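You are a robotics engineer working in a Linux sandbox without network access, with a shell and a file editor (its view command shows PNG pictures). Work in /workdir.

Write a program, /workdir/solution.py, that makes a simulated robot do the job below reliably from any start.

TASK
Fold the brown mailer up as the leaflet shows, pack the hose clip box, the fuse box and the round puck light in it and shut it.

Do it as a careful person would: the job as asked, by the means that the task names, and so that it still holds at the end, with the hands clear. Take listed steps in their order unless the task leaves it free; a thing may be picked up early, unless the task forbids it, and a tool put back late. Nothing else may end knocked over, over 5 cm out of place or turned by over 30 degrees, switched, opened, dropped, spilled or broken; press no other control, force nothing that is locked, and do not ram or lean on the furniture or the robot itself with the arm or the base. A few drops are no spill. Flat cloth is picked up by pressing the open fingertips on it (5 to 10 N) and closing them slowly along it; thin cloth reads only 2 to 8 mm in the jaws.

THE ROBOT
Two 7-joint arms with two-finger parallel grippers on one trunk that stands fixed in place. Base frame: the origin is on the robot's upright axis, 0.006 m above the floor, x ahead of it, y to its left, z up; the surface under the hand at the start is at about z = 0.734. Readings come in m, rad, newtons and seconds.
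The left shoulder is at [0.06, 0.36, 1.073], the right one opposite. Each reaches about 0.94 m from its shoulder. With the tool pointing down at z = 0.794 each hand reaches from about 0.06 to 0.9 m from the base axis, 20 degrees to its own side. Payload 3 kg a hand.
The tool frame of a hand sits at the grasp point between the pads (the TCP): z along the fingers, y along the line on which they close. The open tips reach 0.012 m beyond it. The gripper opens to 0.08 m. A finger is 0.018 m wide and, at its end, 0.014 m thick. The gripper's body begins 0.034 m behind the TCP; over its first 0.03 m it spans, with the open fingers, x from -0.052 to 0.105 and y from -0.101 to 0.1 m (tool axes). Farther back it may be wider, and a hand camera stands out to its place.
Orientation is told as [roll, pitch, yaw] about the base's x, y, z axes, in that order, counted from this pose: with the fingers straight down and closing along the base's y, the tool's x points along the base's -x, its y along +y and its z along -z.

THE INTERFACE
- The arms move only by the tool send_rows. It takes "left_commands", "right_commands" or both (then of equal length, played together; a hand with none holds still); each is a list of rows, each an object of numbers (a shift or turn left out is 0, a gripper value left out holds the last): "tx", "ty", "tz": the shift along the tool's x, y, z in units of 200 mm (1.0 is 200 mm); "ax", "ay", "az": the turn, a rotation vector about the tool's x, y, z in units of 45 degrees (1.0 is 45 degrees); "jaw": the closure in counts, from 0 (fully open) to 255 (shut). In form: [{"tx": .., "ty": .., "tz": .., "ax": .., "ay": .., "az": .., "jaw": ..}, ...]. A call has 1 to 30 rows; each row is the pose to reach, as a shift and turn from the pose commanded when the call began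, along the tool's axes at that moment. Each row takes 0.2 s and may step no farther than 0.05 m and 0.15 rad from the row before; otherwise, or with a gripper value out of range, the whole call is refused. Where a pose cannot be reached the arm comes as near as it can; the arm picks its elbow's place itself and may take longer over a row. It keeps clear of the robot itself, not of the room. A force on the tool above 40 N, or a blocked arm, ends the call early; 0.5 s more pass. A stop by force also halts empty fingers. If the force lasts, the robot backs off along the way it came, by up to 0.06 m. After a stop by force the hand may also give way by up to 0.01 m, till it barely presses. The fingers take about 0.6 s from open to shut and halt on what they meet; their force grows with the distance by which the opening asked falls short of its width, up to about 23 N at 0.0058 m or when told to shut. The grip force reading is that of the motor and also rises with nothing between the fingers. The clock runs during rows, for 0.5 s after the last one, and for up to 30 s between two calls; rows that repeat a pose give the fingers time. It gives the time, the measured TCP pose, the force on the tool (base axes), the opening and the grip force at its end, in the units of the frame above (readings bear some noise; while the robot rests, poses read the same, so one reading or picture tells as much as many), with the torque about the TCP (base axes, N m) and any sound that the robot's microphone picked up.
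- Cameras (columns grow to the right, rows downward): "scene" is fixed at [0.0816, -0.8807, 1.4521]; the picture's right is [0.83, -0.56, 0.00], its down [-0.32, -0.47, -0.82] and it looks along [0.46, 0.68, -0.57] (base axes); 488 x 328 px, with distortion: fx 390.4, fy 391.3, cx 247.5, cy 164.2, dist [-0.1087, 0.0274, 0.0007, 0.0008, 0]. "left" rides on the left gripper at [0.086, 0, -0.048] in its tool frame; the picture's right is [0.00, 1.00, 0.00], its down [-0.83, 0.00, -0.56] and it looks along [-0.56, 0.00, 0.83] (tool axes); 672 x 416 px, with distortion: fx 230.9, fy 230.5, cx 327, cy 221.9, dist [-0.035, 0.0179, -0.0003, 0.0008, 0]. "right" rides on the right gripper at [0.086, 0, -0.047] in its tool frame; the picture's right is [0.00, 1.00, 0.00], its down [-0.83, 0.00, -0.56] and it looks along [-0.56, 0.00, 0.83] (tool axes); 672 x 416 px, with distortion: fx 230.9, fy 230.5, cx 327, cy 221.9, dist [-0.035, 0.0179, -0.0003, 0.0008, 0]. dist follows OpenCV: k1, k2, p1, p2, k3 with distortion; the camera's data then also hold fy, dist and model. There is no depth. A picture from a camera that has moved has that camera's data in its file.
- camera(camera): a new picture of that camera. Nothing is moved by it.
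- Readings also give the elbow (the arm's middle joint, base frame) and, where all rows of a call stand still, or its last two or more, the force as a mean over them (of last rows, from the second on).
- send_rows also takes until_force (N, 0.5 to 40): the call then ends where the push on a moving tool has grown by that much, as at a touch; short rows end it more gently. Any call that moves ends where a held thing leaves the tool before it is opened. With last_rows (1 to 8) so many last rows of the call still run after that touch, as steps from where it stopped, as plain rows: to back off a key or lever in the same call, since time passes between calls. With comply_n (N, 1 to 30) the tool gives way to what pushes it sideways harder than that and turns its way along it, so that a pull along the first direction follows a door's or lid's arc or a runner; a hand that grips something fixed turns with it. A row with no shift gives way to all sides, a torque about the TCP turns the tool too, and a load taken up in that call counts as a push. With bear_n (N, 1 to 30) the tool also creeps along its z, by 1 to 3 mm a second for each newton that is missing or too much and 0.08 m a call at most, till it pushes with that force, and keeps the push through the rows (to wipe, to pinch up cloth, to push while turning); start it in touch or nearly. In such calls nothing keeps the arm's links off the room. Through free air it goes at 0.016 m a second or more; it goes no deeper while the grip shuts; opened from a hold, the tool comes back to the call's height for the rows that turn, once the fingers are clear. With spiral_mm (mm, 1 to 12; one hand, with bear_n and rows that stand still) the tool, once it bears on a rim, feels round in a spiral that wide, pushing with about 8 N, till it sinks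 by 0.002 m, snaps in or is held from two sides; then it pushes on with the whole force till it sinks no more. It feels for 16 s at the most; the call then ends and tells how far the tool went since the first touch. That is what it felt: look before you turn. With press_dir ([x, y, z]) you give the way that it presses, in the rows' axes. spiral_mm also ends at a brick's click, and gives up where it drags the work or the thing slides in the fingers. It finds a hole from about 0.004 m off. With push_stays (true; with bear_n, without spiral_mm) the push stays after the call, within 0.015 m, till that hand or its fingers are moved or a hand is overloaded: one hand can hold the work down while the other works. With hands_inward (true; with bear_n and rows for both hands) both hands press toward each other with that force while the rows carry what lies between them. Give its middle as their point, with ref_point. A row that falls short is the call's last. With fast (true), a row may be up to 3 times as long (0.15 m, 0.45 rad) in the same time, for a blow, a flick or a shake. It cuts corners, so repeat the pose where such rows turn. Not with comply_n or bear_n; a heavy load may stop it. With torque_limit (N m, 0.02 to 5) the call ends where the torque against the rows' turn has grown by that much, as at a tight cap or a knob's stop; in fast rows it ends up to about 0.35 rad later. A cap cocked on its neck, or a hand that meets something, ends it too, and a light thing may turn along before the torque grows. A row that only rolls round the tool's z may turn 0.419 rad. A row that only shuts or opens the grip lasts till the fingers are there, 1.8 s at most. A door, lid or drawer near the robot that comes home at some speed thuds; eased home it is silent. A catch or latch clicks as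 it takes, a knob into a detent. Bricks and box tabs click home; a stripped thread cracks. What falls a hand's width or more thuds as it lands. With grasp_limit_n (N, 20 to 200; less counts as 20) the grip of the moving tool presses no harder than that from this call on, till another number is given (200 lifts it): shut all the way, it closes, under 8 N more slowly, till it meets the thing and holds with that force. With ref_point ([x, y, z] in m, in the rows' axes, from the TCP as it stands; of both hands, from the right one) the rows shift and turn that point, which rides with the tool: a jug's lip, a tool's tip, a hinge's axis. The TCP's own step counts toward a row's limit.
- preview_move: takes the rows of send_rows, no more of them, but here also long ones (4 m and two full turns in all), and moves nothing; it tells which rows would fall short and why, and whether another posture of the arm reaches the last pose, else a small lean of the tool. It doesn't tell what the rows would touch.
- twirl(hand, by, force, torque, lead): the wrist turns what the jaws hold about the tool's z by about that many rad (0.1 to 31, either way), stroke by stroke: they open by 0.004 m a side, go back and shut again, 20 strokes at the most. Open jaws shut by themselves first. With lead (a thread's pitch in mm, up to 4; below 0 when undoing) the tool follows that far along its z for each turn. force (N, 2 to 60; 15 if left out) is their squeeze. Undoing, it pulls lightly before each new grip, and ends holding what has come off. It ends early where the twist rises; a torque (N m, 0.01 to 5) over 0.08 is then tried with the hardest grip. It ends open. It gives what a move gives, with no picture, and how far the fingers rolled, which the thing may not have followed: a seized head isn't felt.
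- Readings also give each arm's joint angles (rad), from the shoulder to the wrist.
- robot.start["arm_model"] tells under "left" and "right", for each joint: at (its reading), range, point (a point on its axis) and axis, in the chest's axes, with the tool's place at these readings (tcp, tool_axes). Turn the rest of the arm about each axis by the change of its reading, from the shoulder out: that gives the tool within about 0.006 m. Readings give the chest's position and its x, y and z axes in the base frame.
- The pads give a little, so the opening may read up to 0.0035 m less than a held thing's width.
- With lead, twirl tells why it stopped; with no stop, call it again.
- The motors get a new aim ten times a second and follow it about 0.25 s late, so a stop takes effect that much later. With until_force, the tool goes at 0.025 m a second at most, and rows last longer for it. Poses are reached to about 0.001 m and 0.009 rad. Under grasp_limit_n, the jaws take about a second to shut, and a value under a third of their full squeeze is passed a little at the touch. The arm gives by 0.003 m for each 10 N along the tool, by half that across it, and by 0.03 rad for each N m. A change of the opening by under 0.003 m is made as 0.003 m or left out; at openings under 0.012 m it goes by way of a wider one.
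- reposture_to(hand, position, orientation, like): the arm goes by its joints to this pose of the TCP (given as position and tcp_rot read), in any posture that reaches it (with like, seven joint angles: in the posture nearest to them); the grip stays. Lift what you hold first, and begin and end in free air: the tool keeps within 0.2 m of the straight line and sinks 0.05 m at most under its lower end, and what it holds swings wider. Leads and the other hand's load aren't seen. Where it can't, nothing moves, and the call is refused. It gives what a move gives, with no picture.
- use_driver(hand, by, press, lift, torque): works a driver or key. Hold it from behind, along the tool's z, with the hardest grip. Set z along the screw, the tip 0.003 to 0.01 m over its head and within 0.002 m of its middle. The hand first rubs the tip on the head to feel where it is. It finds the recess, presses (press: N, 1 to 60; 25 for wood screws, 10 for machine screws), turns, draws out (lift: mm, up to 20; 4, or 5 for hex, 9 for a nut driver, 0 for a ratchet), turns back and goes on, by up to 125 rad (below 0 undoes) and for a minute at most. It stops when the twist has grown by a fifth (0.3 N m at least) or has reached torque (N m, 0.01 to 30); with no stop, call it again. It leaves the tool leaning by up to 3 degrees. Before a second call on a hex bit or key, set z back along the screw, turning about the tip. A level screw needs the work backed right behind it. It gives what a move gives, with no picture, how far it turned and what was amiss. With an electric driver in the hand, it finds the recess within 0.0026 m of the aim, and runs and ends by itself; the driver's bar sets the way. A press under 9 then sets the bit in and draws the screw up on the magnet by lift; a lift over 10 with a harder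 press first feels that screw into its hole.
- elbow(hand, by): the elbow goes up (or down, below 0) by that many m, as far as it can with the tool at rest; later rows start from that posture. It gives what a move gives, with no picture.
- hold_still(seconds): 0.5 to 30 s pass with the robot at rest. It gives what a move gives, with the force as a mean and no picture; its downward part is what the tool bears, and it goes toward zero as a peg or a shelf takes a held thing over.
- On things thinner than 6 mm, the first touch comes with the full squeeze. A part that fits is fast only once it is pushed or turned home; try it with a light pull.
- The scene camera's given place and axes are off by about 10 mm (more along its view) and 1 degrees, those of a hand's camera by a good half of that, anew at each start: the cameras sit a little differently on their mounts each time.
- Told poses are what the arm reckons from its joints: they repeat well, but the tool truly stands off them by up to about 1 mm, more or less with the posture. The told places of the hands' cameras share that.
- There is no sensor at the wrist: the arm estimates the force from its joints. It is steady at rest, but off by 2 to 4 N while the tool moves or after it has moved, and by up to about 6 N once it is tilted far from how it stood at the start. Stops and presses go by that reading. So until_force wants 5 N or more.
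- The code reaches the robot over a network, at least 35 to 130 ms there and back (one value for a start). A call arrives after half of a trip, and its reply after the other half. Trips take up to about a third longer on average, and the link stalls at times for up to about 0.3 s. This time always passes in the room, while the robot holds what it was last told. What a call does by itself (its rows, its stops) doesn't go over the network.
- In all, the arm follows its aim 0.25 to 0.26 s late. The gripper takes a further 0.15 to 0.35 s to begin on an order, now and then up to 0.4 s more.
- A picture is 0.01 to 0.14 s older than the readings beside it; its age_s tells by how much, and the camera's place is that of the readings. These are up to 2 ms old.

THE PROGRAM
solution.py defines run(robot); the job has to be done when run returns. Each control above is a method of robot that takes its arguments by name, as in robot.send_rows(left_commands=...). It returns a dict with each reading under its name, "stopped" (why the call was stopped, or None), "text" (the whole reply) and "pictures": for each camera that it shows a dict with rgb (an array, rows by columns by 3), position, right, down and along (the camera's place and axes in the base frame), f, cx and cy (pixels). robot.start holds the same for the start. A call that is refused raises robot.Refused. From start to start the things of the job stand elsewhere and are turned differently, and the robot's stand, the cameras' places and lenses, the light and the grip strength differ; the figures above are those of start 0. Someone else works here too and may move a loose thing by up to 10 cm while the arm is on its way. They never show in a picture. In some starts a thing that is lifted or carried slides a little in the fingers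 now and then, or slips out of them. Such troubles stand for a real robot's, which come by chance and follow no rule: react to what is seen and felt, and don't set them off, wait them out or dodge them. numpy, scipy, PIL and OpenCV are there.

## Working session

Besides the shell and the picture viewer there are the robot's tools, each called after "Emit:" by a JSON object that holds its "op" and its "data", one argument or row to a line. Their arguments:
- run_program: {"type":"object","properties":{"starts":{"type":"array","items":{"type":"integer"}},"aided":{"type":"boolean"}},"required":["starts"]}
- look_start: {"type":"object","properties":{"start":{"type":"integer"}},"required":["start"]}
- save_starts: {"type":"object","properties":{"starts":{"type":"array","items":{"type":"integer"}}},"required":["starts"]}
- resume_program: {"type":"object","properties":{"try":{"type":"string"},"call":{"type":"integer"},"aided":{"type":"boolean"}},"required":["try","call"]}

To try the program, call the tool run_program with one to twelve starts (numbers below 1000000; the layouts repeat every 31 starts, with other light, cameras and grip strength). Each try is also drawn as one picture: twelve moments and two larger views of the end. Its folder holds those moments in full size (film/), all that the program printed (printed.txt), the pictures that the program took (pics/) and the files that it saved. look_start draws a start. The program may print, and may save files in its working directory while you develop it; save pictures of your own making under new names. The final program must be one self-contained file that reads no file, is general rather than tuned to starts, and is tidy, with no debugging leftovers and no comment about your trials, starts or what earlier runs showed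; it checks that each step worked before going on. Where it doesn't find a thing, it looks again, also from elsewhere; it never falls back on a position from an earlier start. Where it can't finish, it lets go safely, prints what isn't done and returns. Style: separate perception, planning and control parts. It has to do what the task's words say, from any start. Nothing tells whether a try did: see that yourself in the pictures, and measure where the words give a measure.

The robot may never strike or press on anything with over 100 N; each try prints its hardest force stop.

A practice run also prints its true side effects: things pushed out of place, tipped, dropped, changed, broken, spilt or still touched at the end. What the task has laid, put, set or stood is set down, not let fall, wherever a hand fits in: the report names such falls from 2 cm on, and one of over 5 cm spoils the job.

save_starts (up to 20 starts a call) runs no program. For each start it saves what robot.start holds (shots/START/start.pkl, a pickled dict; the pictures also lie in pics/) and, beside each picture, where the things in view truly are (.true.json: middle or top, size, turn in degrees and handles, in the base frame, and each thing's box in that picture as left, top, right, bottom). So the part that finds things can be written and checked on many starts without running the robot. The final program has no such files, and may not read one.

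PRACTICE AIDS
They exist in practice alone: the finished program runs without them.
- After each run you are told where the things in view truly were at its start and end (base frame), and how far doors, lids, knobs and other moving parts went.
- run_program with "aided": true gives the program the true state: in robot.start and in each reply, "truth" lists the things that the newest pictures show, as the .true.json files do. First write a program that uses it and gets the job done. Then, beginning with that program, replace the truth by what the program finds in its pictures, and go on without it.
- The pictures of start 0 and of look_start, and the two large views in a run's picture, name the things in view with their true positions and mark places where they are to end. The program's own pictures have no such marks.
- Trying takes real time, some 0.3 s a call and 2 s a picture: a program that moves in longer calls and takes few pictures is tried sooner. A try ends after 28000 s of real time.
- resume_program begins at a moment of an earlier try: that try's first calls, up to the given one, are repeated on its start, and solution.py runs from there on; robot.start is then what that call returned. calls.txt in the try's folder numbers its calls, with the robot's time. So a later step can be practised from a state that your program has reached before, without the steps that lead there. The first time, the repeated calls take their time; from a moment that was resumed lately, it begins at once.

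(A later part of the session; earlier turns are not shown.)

```bash
cd /workdir && cat runs/051_start3/out.txt | cut -c1-220 | tail -60; echo ------; wc runs/051_start8/out.txt; tail -60 runs/051_start8/out.txt | cut -c1-220
```

```text
[1] survey+2.play L(455 305 1080.4) F(2 -1 1) g80.0 R(537 -128 1079.9) F(-1 -1 -2) g80.0 
[11] survey+10.approach L(21 -0 35.2) F(0 1 -0) g0.0 |M -2 -2 -0 y-0|
[12] survey+11.feel_level L(21 -0 15.1) F(1 2 1) g0.0 |M -2 -2 -0 y-0|
[13] survey+11.feel_level L(21 -0 15.1) F(1 1 1) g0.0 |M -2 -2 -0 y-0| stopped in row 4 (left hand): TOUCH
SURVEY [ 607.8   47.8 -137.6] 749.7 |M -0 -0 -0 y-0| [ 2.  -1.1 -6.9 -0.4 -0.3  0.2] [ 2.3 -4.7 -7.1  0.2  1.   0.6] sites [480.  20.   0.] [450.  40.   0.] [540.   0.   0.] [530.   0.   0.] [540.   0.   0.] [510. -10.  
== 0 raise the front wall @25
[28] pick+10.approach R(214 299 119.4) F(0 0 0) g80.0 |M -0 -0 -0 y-0|
[30] pick+16.travel R(214 300 45.5) F(1 0 -1) g69.9 |M -0 -0 -0 y-0|
[31] pick+17.creep R(214 299 21.8) F(2 -1 0) g69.9 |M -0 -0 -0 y-0|
[32] pick+18.set_gap R(214 299 21.8) F(1 -1 0) g0.0 |M -0 -0 -0 y-0|
[33] pick+20.set_gap R(214 299 21.8) F(1 -1 0) g79.7 |M -0 -0 -0 y-0|
While trying to raise the front wall: the grip missed the hose clip box
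  [39] SEE2  [ 607.7   47.5 -137.6] |M -1 -0 -0 y-0| 246/0.99 F=1(0)
STOPPED could not raise the front wall
------
  235  3444 18230 runs/051_start8/out.txt
[300] grip_card+1.approach L(-66 91 94.6) F(-1 -0 2) g49.8 |M -1 -1 -0 y0|
[301] grip_card+2.creep L(-65 78 54.5) F(1 1 1) g49.8 |M -1 -1 -0 y0|
[302] grip_card+3.set_gap L(-64 79 54.6) F(1 0 -0) g2.9 |M -1 -1 -0 y0|
  [303] SEE1  [541.1 146.5  -1.6] |M -1 -2 -0 y1| 58/1.00
[304] roll_side+3.bear_down L(-64 79 54.5) F(-1 -1 14) g2.9 |M -1 -1 -0 y0|
[305] roll_side+4.approach R(-32 -300 43.1) F(-1 2 2) g55.6 |M 0 -1 -0 y0|
[306] roll_side+5.creep R(-31 -302 16.5) F(-0 -1 0) g55.6 |M -1 -1 -0 y0|
[307] roll_side+6.find_table R(-30 -301 12.6) F(-2 0 0) g55.6 |M -1 -1 -0 y0| stopped in row 10 (right hand): TOUCH
[308] roll_side+8.follow R(-30 -288 12.8) F(-1 -8 1) g54.4 |M 0 0 -0 y0|
[309] roll_side+9.follow R(-31 -266 65.0) F(-1 -6 3) g54.7 |M 0 1 -0 y0| Ri=33 Rt=15
[310] roll_side+10.follow R(-31 -296 13.3) F(-1 2 -0) g55.6 |M 0 0 -0 y0| Ri=11 Rt=-0
[311] roll_side+11.follow R(-31 -243 68.7) F(1 -1 -0) g55.3 |M 0 0 -0 y0| Ri=57 Rt=14
[312] roll_side+12.follow R(-12 -217 64.9) F(-0 -2 4) g55.4 |M 1 1 -0 y0| Ri=89 Rt=5
[313] roll_side+13.follow R(-12 -97 87.9) F(-2 0 2) g55.4 |M 1 1 -0 y0| Rbe=89 Rfe=89 Ro=86 Rt=9
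[314] roll_side+14.follow R(-12 -102 49.9) F(-1 3 3) g55.8 |M 1 0 -0 y0| Ri=136 Ro=90
[315] roll_side+15.follow R(-12 -98 43.2) F(-2 1 -0) g10.6 |M 1 1 -0 y0| Ri=126 Rt=49 stopped in row 8 (right hand): the held thing left the tool
[316] latch+4.follow R(-12 -99 42.9) F(-1 3 0) g37.7 |M 1 1 -0 y0| Ri=123 Rt=36
[317] latch+5.bear R(-11 -96 37.2) F(-7 4 24) g37.4 |M 1 1 -0 y0| Ri=68 Rt=91
[318] latch+6.rise R(-12 -99 38.0) F(-2 3 4) g37.6 |M 1 1 -0 y0| Ri=77 Rt=85
[319] latch+9.follow R(-13 -100 40.8) F(-2 4 0) g9.1 |M 0 0 -0 y0| Ri=112 Rt=68
[320] latch+10.set_gap R(-12 -100 41.4) F(-2 3 -0) g10.3 |M 0 0 -0 y0| Ri=110
[321] latch+11.bear R(-11 -99 37.8) F(-5 -1 20) g11.2 |M 0 0 -0 y0| Ri=94 Rt=86 heard: click, click
[322] latch+12.set_gap R(-12 -100 38.2) F(0 1 0) g34.3 |M 0 0 -0 y0| Rt=85
[323] latch+13.bear R(-11 -98 37.3) F(-10 -6 24) g34.3 |M 1 0 -0 y0| Ri=91 Rt=89
[324] latch+14.rise R(-11 -99 41.2) F(-1 1 -2) g34.3 |M 0 0 -0 y0|
[325] roll_side+19.set_gap R(-11 -100 41.4) F(-1 1 -2) g44.3 |M 0 0 -0 y0|
[326] roll_side+20.rise R(-11 -100 110.6) F(-2 0 0) g44.3 |M 0 0 -0 y0|
[327] roll_side+21.travel R(-30 -220 171.0) F(-2 1 -0) g44.3 |M 0 0 -0 y0|
  [336] SEE2  [541.8 146.7  -1.7] |M -1 -1 -0 y-0| 250/1.00 Ro=89(90) Rt=81(88) Ri=91(91)
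== 9 pack the hose clip box @336
[338] grip_card+1.approach L(-67 25 94.9) F(-1 -1 -1) g50.0 |M -1 -1 -0 y-0| B=89
[339] grip_card+2.creep L(-65 25 54.0) F(0 -2 1) g50.0 |M -1 -1 -0 y-0|
[340] grip_card+3.set_gap L(-65 25 54.4) F(-0 -1 1) g2.5 |M -1 -1 -0 y-0|
  [341] SEE1  [542.1 146.9  -1.8] |M -1 -1 -0 y-0| 57/1.00
[342] slide_by_wall+7.play L(-85 -44 54.3) F(1 1 0) g2.5 |M -21 -68 -0 y2|
[343] slide_by_wall+10.leave_front_wall L(-85 -43 63.2) F(-1 -0 -1) g44.8 |M -9 -68 -0 y2|
[344] slide_by_wall+10.leave_front_wall L(-115 -45 142.8) F(1 -1 0) g44.8 |M -9 -68 -0 y2|
  [350] SEE2  [531.7  79.7   0.1] |M -1 -1 -0 y-0| 261/0.98 Rt=81(88)
[352] grip_card+1.approach L(-65 26 94.7) F(-1 -1 -0) g49.7 |M -1 -1 -0 y-0|
[353] grip_card+2.creep L(-65 24 54.2) F(-1 0 2) g49.7 |M -1 -1 -0 y-0|
[354] grip_card+3.set_gap L(-65 24 54.2) F(-1 0 2) g2.6 |M -1 -1 -0 y-0|
  [355] SEE1  [531.3  80.    0. ] |M -0 -1 -0 y-0| 60/1.00
[356] slide_by_wall+7.play L(-76 25 54.0) F(-0 0 0) g2.6 |M -12 -1 -0 y-0|
[357] slide_by_wall+10.leave_front_wall L(-76 25 63.2) F(-0 0 -1) g45.4 |M -20 -2 -0 y-1|
[358] slide_by_wall+10.leave_front_wall L(-107 25 142.9) F(1 -0 -2) g45.4 |M -20 -2 -0 y-1|
  [364] SEE2  [512.4  78.9  -1.1] |M -0 -1 -0 y0| 271/0.99 Rt=81(88)
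[367] pick+10.approach R(65 -414 121.3) F(-2 -0 -0) g80.0 |M -0 -1 -0 y0|
[369] pick+16.travel R(63 -413 44.8) F(-1 1 0) g70.0 |M -0 -1 -0 y0|
[370] pick+17.creep R(64 -412 22.1) F(-2 1 -0) g70.0 |M -0 -1 -0 y0|
[371] pick+18.set_gap R(64 -412 21.9) F(-1 1 -0) g44.8 |M -0 -1 -0 y0|
[372] carry+1.follow R(-54 -328 70.7) F(0 1 -1) g44.8 |M -0 -1 -0 y0|
[373] carry+1.follow R(-14 -239 106.5) F(-1 0 -1) g44.8 |M -0 -1 -0 y0|
  [374] SEE1  [512.5  78.2  -1. ] |M -1 -0 -0 y0| 66/0.97
[375] carry+1.follow R(-6 -42 111.0) F(-2 -0 -0) g44.8 |M -0 -1 -0 y0|
[376] pack+22.follow R(-1 -48 31.2) F(-1 3 0) g44.8 |M -0 -1 -0 y0|
[377] pack+23.follow R(-0 -45 31.4) F(-0 1 -0) g52.8 |M -0 -1 -0 y0|
[378] pack+24.travel R(-13 -42 130.5) F(-3 2 -0) g52.8 |M -0 -1 -0 y0|
[379] pack+25.travel R(-49 -42 169.7) F(-2 1 -1) g52.8 |M -0 -1 -0 y0|
  [385] SEE2  [512.8  79.1  -1.2] |M -1 -1 -0 y0| 264/1.00 Rt=81(88)
STOPPED could not pack the hose clip box
```

```bash
cd /workdir && cat src/a_geometry.py src/b_perception.py
```

```text
"""Fold a roll-end mailer, pack three things in it and shut it.

Lengths are in mm and angles in degrees. The mailer's frame lies on the table under the middle of its
base: u points toward the lid, v to the left, z up.
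"""
import itertools
import math
from collections import namedtuple
from functools import partial

import cv2
import numpy as np
from scipy.ndimage import map_coordinates
from scipy.spatial.transform import Rotation

# ======================================================================================================
# Geometry: the mailer, the things to pack, the hand
# ======================================================================================================

LEFT, RIGHT = "left", "right"
HANDS = (LEFT, RIGHT)
SIGN = {LEFT: 1, RIGHT: -1}
OTHER = {LEFT: RIGHT, RIGHT: LEFT}
FINGERS_DOWN = np.diag([-1.0, 1.0, -1.0])
MIRROR = np.diag([1.0, -1.0, 1.0])
TIP, FINGER, OPEN = 12, 14, 80  # the tips' reach beyond the TCP, a finger's thickness, the full opening
CARD = 3

# A hand's waypoint; what is None stays as it is.
Pose = namedtuple("Pose", "place axes gap", defaults=(None, None, None))


def vec(*values):
    return np.array(values, float)


def heading(angle):
    return vec(math.cos(math.radians(angle)), math.sin(math.radians(angle)))


def turn(axis, angle):
    """The rotation about coordinate axis 0, 1 or 2."""
    c, s = heading(angle)
    i, j = (axis + 1) % 3, (axis + 2) % 3
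    matrix = np.eye(3)
    matrix[i, i], matrix[i, j], matrix[j, i], matrix[j, j] = c, -s, s, c
    return matrix


def wrap(angle, period=360):
    return (angle + period / 2) % period - period / 2


def attitude(yaw=0, lean_u=0, lean_v=0):
    """Tool axes: fingers down, turned by yaw (0: camera toward -u), then pointing toward +u and +v."""
    return Rotation.from_rotvec(np.radians([lean_v, -lean_u, 0])).as_matrix() @ turn(2, yaw) @ FINGERS_DOWN


def put(spot, target, axes, gap):
    """The waypoint that brings a spot of the hand (tool axes) to the target."""
    return Pose(vec(*target) - axes @ vec(*spot), axes, gap)


class Frame:
    """A level frame on the table."""

    def __init__(self, x=0, y=0, yaw=0, z=0):
        self.origin, self.yaw, self.axes = vec(x, y, z), yaw, turn(2, yaw)

    @classmethod
    def of(cls, state):
        return cls(state["x"], state["y"], state["yaw"], state["z"])

    def outward(self, points):
        return np.asarray(points, float) @ self.axes.T + self.origin

    def inward(self, points):
        return (np.asarray(points, float) - self.origin) @ self.axes


def rectangle(u0, u1, v0, v1):
    return [(u0, v0), (u1, v0), (u1, v1), (u0, v1)]


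def prism(outline, bottom, top):
    return np.array([(u, v, z) for u, v in outline for z in (bottom, top)], float)


def _panels():
    """Each panel of the flat blank: the panel it hangs on, its crease's axis, sense and place, its corners."""
    tuck = [(256.7, 88), (297, 88), (305.4, 86.3), (312.6, 81.6), (317.3, 74.4), (319, 66)]
    ear = [(66.5, 100), (66.5, 156), (71, 160.2), (114.5, 160.2), (127.3, 136), (130, 100)]
    wing = [(135, 92), (137, 104), (146.5, 120.5), (162.5, 135.5), (188, 151.6), (229.5, 151.6), (251, 92)]
    panels = {
        "front wall": ("base", 1, 1, (-64, 0), rectangle(-131.5, -64, -100, 100)),
        "back wall": ("base", 1, -1, (64, 0), rectangle(64, 132, -100, 100)),
        "lid": ("back wall", 1, -1, (132, 0), rectangle(132, 256.7, -92, 92)),
        "tuck": ("lid", 1, -1, (256.7, 0), tuck + [(u, -v) for u, v in tuck]),
    }
    for side, s in SIGN.items():
        for name, parent, crease, outline in (
            ("front ear", "front wall", 100, [(-u, v) for u, v in ear]),
            ("back ear", "back wall", 100, ear),
            ("outer wall", "base", 103.4, rectangle(-65.4, 65.4, 103.4, 171.3)),
            ("wall top", f"{side} outer wall", 171.3, rectangle(-61.5, 61.5, 171.3, 178)),
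            ("inner wall", f"{side} wall top", 178, [(-61.5, 178), (61.5, 178), (58.5, 245.5), (-58.5, 245.5)]),
            ("wing", "lid", 92, wing),
        ):
            panels[f"{side} {name}"] = (parent, 0, s, (0, s * crease), [(u, s * v) for u, v in outline])
    return {name: (parent, axis, sense, vec(*place, CARD / 2), prism(outline, 0, CARD))
            for name, (parent, axis, sense, place, outline) in panels.items()}


PANELS = _panels()
BASE = prism(rectangle(-64, 64, -103.4, 103.4), 0, CARD)


def mailer_solids(state):
    """The corners of each panel, for a state that holds x, y, z, yaw and the creases' angles."""
    frame = Frame.of(state)
    placed, solids = {"base": (frame.axes, frame.origin)}, [frame.outward(BASE)]
    for name, (parent, axis, sense, crease, corners) in PANELS.items():
        axes, origin = placed[parent]
        fold = turn(axis, sense * state[name])
        placed[name] = axes, origin = axes @ fold, origin + axes @ (crease - fold @ crease)
        solids.append(corners @ axes.T + origin)
    return solids


class Thing(namedtuple("Thing", "name colour length width height round")):
    def solids(self, state):
        """The part that has the thing's colour; of the puck, that is its top alone."""
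        if self.round:
            shape = prism([(self.width / 2 - 1.5) * heading(a) for a in range(0, 360, 20)], self.height - 2, self.height - 1)
        else:
            shape = prism(rectangle(-self.length / 2, self.length / 2, -self.width / 2, self.width / 2), 0, self.height)
        return [Frame.of(state).outward(shape)]


HOSE_CLIPS = Thing("hose clip box", "blue", 75, 46, 19, False)
FUSES = Thing("fuse box", "red", 68, 42, 18, False)
PUCK = Thing("round puck light", "white", 56, 56, 18, True)
THINGS = (HOSE_CLIPS, PUCK, FUSES)


def finger_solids(pose):
    half = pose.gap / 2
    return [np.vstack([prism(rectangle(-11, 11, s * (half - 1), s * (half + 16)), -6, TIP + 1),
                       prism(rectangle(-12, 12, s * (half - 1), s * (half + 28)), -36, -34)]) @ pose.axes.T + pose.place
            for s in (1, -1)]


# The hand's body, camera and rear block as seen from above, at yaw 0.
HAND_PLAN = np.array([(u, v, 0) for u, v in rectangle(-22, 22, -102, 102) + [(-106, -13), (-106, 13), (54, 0)]], float)


# ======================================================================================================
# Perception: outlines of known shapes, fitted to the colours in the hand cameras' pictures
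# ======================================================================================================


class View:
    """One picture of a hand camera, freed of distortion and sorted by colour."""

    def __init__(self, hand, picture, mount, fingers):
        self.hand, self.mount = hand, mount
        self.place = 1000 * vec(*picture["position"])
        self.axes = np.array([picture["right"], picture["down"], picture["along"]], float).T
        self.focal, self.middle = vec(picture["f"], picture.get("fy", picture["f"])), vec(picture["cx"], picture["cy"])
        lens = np.vstack([np.c_[np.diag(self.focal), self.middle], (0, 0, 1)])
        rgb = cv2.undistort(np.float32(picture["rgb"]), lens, vec(*picture.get("dist", (0, 0, 0, 0))))
        red, green, blue = cv2.split(cv2.GaussianBlur(rgb, (0, 0), 0.8) + 8)
        self.green, r, b = green, np.log(red / green), np.log(blue / green)
        clear = (green > 14) & (cv2.dilate(self.render(fingers), np.ones((5, 5))) == 0)
        table = clear & (r < -0.06) & (b > -0.22) & (b < 0.16) & (b < -r * 0.6)
        teal = table & (r < -0.16)
        top = self._table_top(teal)
        card = clear & (r > 0.07) & (r < 0.52) & (b < -0.17)
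        self.masks = {"table": table, "teal": teal, "card": card & top, "clear": clear,
                      "red": top & clear & (r > 0.65) & (b > -0.45),
                      "blue": top & clear & (b > 0.27) & (r < -0.3),
                      "white": top & clear & (abs(r) < 0.11) & (abs(b) < 0.17) & (green > 1.2 * cv2.blur(green, (151, 151)))}
        self.warmth = cv2.GaussianBlur(rgb[..., 0] - rgb[..., 2], (0, 0), 0.6)
        self.vote = np.float32(card & top) - table

    @staticmethod
    def _table_top(teal):
        _, labels, stats, _ = cv2.connectedComponentsWithStats(cv2.erode(np.uint8(teal), np.ones((3, 3))))
        large = stats[:, cv2.CC_STAT_AREA] > 400
        large[0] = False
        top = np.zeros(teal.shape, np.uint8)
        if large.any():
            cv2.fillConvexPoly(top, cv2.convexHull(cv2.findNonZero(np.uint8(large[labels]))), 1)
        return top > 0

    def pose(self, mount=None):
        """The camera's place and axes, corrected for how it sits on its mount (3 shifts, 3 turns)."""
        mount = self.mount if mount is None else mount
        return self.place + self.axes @ mount[:3], self.axes @ cv2.Rodrigues(np.radians(mount[3:]))[0]

    def project(self, points, mount=None):
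        """Pixels and depths of points in the base frame."""
        place, axes = self.pose(mount)
        local = (points - place) @ axes
        return self.middle + self.focal * local[..., :2] / np.maximum(local[..., 2:], 5), local[..., 2]

    def on_level(self, pixels, z):
        """Where the pixels' rays meet the level z."""
        place, axes = self.pose()
        rays = np.c_[(pixels - self.middle) / self.focal, np.ones(len(pixels))] @ axes.T
        return place + rays * (z - place[2]) / np.minimum(rays[:, 2:], -1e-3)

    def render(self, solids):
        mask = np.zeros(self.green.shape, np.uint8)
        pixels = np.int32(8 * self.project(np.vstack(solids))[0])
        for part in np.split(pixels, np.cumsum([len(s) for s in solids])[:-1]):
            cv2.fillConvexPoly(mask, cv2.convexHull(part), 1, shift=3)
        return mask

    def edge_images(self, colour):
        """What lies inside an outline of that colour, what lies outside, and what falls across it."""
        inside = self.masks[colour]
        if colour == "card":
            return np.float32(inside), np.float32(self.masks["table"]), self.warmth
        return np.float32(inside), np.float32(self.masks["clear"] & ~inside), cv2.GaussianBlur(np.float32(inside), (0, 0), 1)


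def sample(image, pixels):
    return cv2.remap(image, np.float32(pixels[..., 0]), np.float32(pixels[..., 1]), cv2.INTER_LINEAR)


def outline_samples(view, solids):
    """Points on the solids' common outline: as weights of their corners, and with outward normals."""
    corners = np.vstack(solids)
    pixels, depths = view.project(corners)
    weights, normals, hulls, first = [], [], [], 0
    for solid in solids:
        ring = first + cv2.convexHull(np.float32(pixels[first:first + len(solid)]), returnPoints=False).ravel()
        first += len(solid)
        runs = pixels[np.roll(ring, -1)] - pixels[ring]
        lengths = np.linalg.norm(runs, axis=1) + 1e-9
        outward = np.c_[runs[:, 1], -runs[:, 0]] / lengths[:, None]
        hulls.append((outward, (outward * pixels[ring]).sum(1)))
        for a, b, length, normal in zip(ring, np.roll(ring, -1), lengths, outward):
            count = min(round(length / 6), 30) if min(depths[a], depths[b]) > 20 else 0
            block = np.zeros((count, len(corners)))
            block[:, a] = (np.arange(count) + 0.5) / max(count, 1)
            block[:, b] = 1 - block[:, a]
            weights.append(block)
            normals.append(np.tile(normal, (count, 1)))
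    weights, normals = np.vstack(weights), np.vstack(normals)
    spots = view.project(weights @ corners)[0]
    keep = ((spots > 4) & (spots < vec(*view.vote.shape[::-1]) - 5)).all(1)
    for (outward, offsets), reach in itertools.product(hulls, (0.5, 4)):
        keep &= ((spots + reach * normals) @ outward.T - offsets).max(1) > 0
    return weights[keep], spots[keep], normals[keep]


def find_edges(images, spots, normals, reach):
    """How far along each normal the nearest edge lies (nan: none), and whether the spot is in plain sight."""
    steps = np.arange(-reach - 3, reach + 3.1, 0.5)
    inside, outside, level = (sample(i, spots[:, None] + steps[:, None] * normals[:, None]) for i in images)
    slope = level[:, 4:-6] - level[:, 6:-4]
    before, peak, after = slope[:, :-2], slope[:, 1:-1], slope[:, 2:]
    edge = (peak >= before) & (peak > after) & (inside[:, :-12] > 0.5) & (outside[:, 12:] > 0.5)
    edge &= peak > 0.15 * (level[:, :-12] - level[:, 12:])
    places = steps[6:-6] + 0.25 * (after - before) / np.maximum(2 * peak - before - after, 1e-6)
    nearest = np.where(edge, abs(places), np.inf).argmin(1)
    found = np.where(edge.any(1), places[np.arange(len(spots)), nearest], np.nan)
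    known = (inside + outside)[:, len(steps) // 2 + np.array([-6, 6])] > 0.5
    return found, known.all(1)


Fit = namedtuple("Fit", "state doubt mounts matched share")


def fit_outline(solids, guess, slack, views, colour="card", calibrate=False, prior=None):
    """Fit the values named in slack (each with its expected spread), and if asked the cameras' mounts."""
    names, prior = list(slack), prior or guess
    images = [view.edge_images(colour) for view in views]
    extra = [0.0] * (12 if calibrate else 0)
    values, expected = vec(*(guess[n] for n in names), *extra), vec(*(prior[n] for n in names), *extra)
    spread = vec(*slack.values(), *([6, 6, 8, 0.7, 0.7, 0.7] * 2)[:len(extra)])

    def unpack(v):
        return {**guess, **dict(zip(names, v))}, dict(zip(HANDS, v[len(names):].reshape(-1, 6)))

    def across(v, edges):
        state, mounts = unpack(v)
        corners = np.vstack(solids(state))
        return np.concatenate([(view.project(w @ corners, mounts.get(view.hand))[0] * n).sum(1) for view, w, n in edges])

    for reach in (16, 12, 8, 5, 3, 3):
        state, mounts = unpack(values)
        edges, targets, in_sight = [], [], 0
        for view, image in zip(views, images):
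            view.mount[:] = mounts.get(view.hand, view.mount)
            weights, spots, normals = outline_samples(view, solids(state))
            if len(spots):
                found, known = find_edges(image, spots, normals, reach)
                hit = ~np.isnan(found)
                edges.append((view, weights[hit], normals[hit]))
                targets.append(((spots * normals).sum(1) + found)[hit])
                in_sight += (known | hit).sum()
        if sum(map(len, targets)) < 6:
            return Fit(guess, slack, {}, 0, 0.0)
        targets = np.concatenate(targets)
        error = targets - across(values, edges)
        slopes = np.array([(across(values + 0.01 * d, edges) - targets + error) / 0.01 for d in np.eye(len(values))]).T
        step = np.zeros(len(values))
        for _ in range(4):
            trust = 1 / (1 + ((error - slopes @ step) / (reach / 4)) ** 2)
            normal = slopes.T * trust @ slopes + np.diag(spread ** -2)
            step = np.linalg.solve(normal, slopes.T * trust @ error + (expected - values) / spread ** 2)
        values = values + step
    matched = int((abs(error - slopes @ step) < 1.5).sum())
    state, mounts = unpack(values)
    return Fit(state, dict(zip(names, np.sqrt(np.diag(np.linalg.inv(normal))))), mounts, matched, matched / in_sight)


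def climb(guess, slack, views):
    """Move the values named in slack till the mailer's model covers most card and least table."""
    def score(state):
        solids = mailer_solids(state)
        cover = sum(view.vote[view.render(solids) > 0].sum() for view in views)
        return cover - 60 * sum(abs(state[name] - guess[name]) / slack[name] for name in slack)

    state, best = guess, score(guess)
    for scale in (1, 0.5, 0.2, 0.08):
        better = True
        while better:
            better = False
            for name, way in itertools.product(slack, (1, -1)):
                trial = {**state, name: state[name] + way * scale * slack[name]}
                value = score(trial)
                if value > best:
                    state, best, better = trial, value, True
    return best, state


class Table:
    """Maps of the table top: how far a place lies inside its edges, and how far from what stands on it."""

    CELL = 10
    GRID = np.stack(np.meshgrid(np.arange(0, 1300, CELL), np.arange(-1000, 1000, CELL), 0, indexing="ij"), -1)[:, :, 0]

    def __init__(self, views, blank):
        teal = np.zeros(self.GRID.shape[:2], bool)
        for view in views:
            pixels, depths = view.project(self.GRID + (0, 0, blank["z"]))
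            near = np.linalg.norm(self.GRID[..., :2] - view.place[:2], axis=-1) < 800
            teal |= (sample(np.float32(view.masks["teal"]), pixels) > 0.9) & (depths > 100) & near
        free = cv2.morphologyEx(np.uint8(teal), cv2.MORPH_OPEN, np.ones((3, 3))) | self.paint(mailer_solids(blank))
        free = cv2.morphologyEx(free, cv2.MORPH_CLOSE, np.ones((3, 3)))
        border = max(cv2.findContours(free, cv2.RETR_EXTERNAL, cv2.CHAIN_APPROX_SIMPLE)[0], key=cv2.contourArea)
        top = cv2.fillConvexPoly(np.zeros_like(free), cv2.convexHull(border), 1)
        covered = top & ~free
        bulky = cv2.morphologyEx(covered, cv2.MORPH_OPEN, cv2.getStructuringElement(cv2.MORPH_ELLIPSE, (11, 11)))
        standing = covered & cv2.dilate(bulky, np.ones((11, 11)))
        behind = (np.cumsum(top, axis=0) > 0) & (top == 0)
        beside = ~cv2.dilate(top, np.ones((1, 13))).any(axis=0)
        self.inside = self.distances(top > 0)
        self.room = self.distances(~((standing > 0) | behind | beside))

    @classmethod
    def cells(cls, points):
        return (points[..., :2] - cls.GRID[0, 0, :2])[..., ::-1] / cls.CELL

    @classmethod
    def paint(cls, shapes):
        """The cells under these convex shapes."""
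        mask = np.zeros(cls.GRID.shape[:2], np.uint8)
        for shape in shapes:
            cv2.fillConvexPoly(mask, cv2.convexHull(np.int32(8 * cls.cells(shape))), 1, shift=3)
        return mask

    @classmethod
    def distances(cls, region):
        """For each cell, how deep it lies in the region (below 0: outside)."""
        deep, far = (cv2.distanceTransform(np.uint8(m), cv2.DIST_L2, 5) for m in (region, ~region))
        return cls.CELL * np.where(region, deep - 0.5, 0.5 - far)

    @classmethod
    def read(cls, field, points):
        return map_coordinates(field, np.moveaxis(cls.cells(points), -1, 0)[::-1], order=1, mode="nearest")


class Scene:
    """What has been seen: the cameras' mounts, the mailer's state, the table."""

    def __init__(self):
        self.mounts = {hand: np.zeros(6) for hand in HANDS}
        self.mailer = self.table = None
        self.latched = set()  # the sides whose tabs were heard to click

    def find_blank(self, views):
        """Search the middle of the table for the flat blank, at any turn."""
        flat = {**dict.fromkeys(PANELS, 0.0), "z": TABLE_HEIGHT}
        seeds = [{**flat, "x": 550 - 75 * heading(yaw)[0], "y": y - 75 * heading(yaw)[1], "yaw": yaw}
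                 for yaw in range(0, 360, 45) for y in (-100, 100)]
        rough = max((climb(seed, {"x": 50, "y": 50, "yaw": 20}, views[-2:]) for seed in seeds), key=lambda c: c[0])[1]
        return self.calibrate(views, rough, 20)

    def calibrate(self, views, blank, height_spread):
        """Fit the flat blank and both cameras' mounts to all views; true if every view agrees."""
        slack = {"x": 20, "y": 20, "yaw": 5}
        fit = fit_outline(mailer_solids, blank, {**slack, "z": height_spread}, views, calibrate=True)
        singles = [fit_outline(mailer_solids, fit.state, slack, [view]).state for view in views]
        if fit.share < 0.7 or fit.matched < 50 * len(views) or any(apart(fit.state, s) > 5 for s in singles):
            for mount in self.mounts.values():
                mount[:] = 0
            return False
        self.mailer = fit.state
        return True

    def play(self, crease):
        """By how much a crease may have moved unseen: hardly, if its panel lies flat or is latched."""
        panel, raised = crease, False
        while panel != "base":
            panel, raised = PANELS[panel][0], raised or self.mailer[panel] > 5
        side = crease.split()[0]
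        held = crease in ("front wall", "back wall") and self.latched or side in self.latched and "wing" not in crease
        return 1.5 if held else 8 if raised else 0.5

    def locate_mailer(self, views, hoped=None):
        """Find the mailer again; hoped names creases that were worked on, with the angles aimed at."""
        hoped = hoped or {}
        slack = {"x": 20, "y": 20, "yaw": 5, **{name: self.play(name) for name in PANELS}, **dict.fromkeys(hoped, 20)}
        steps = {"x": 40, "y": 40, "yaw": 12, **dict.fromkeys(hoped, 25)}
        shapes = [{**self.mailer, **hoped}, self.mailer][:2 if hoped else 1]
        for turns in ([0], [-60, -30, 30, 60]):
            seeds = [{**shape, "yaw": shape["yaw"] + extra} for shape in shapes for extra in turns]
            (_, rough), seed = max(((climb(seed, steps, views), seed) for seed in seeds), key=lambda c: c[0][0])
            prior = {**seed, **{name: rough[name] for name in ("x", "y", "yaw")}}
            fit = fit_outline(mailer_solids, rough, slack, views, prior=prior)
            if fit.share > 0.6 and fit.matched > 30:
                self.mailer = fit.state
                return True
        return False

    def locate_thing(self, thing, views, level=0):
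        """The state of a thing that lies this far above the table, or None."""
        z, fits = self.mailer["z"] + level, []
        for view in views:
            mask = cv2.morphologyEx(np.uint8(view.masks[thing.colour]), cv2.MORPH_OPEN, np.ones((3, 3)))
            for blob in cv2.findContours(mask, cv2.RETR_EXTERNAL, cv2.CHAIN_APPROX_SIMPLE)[0]:
                ground = view.on_level(cv2.convexHull(blob)[:, 0], z + 0.7 * thing.height)
                (x, y), sides, yaw = cv2.minAreaRect(np.float32(ground[:, :2]))
                place = vec(x, y)[None]
                if (min(sides) < 0.6 * thing.width or not 0.6 * thing.length < max(sides) < 1.7 * thing.length
                        or Table.read(self.table.inside, place) < -10 or Table.read(self.table.room, place) < 5):
                    continue
                for extra in [0] if thing.round else [0, 45, 90, 135]:
                    guess = {"x": x, "y": y, "z": z, "yaw": yaw + extra}
                    fits.append(fit_outline(thing.solids, guess, {"x": 10, "y": 10, "yaw": 15}, views, thing.colour))
        best = max(fits, key=lambda fit: fit.matched * fit.share, default=None)
        return best.state if best and best.share > 0.55 else None


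TABLE_HEIGHT = 740  # only where the search for the true height begins


def apart(one, other):
    """How far two places of the mailer differ, at most, over its base."""
    return np.linalg.norm(Frame.of(one).outward(BASE) - Frame.of(other).outward(BASE), axis=1).max()
```

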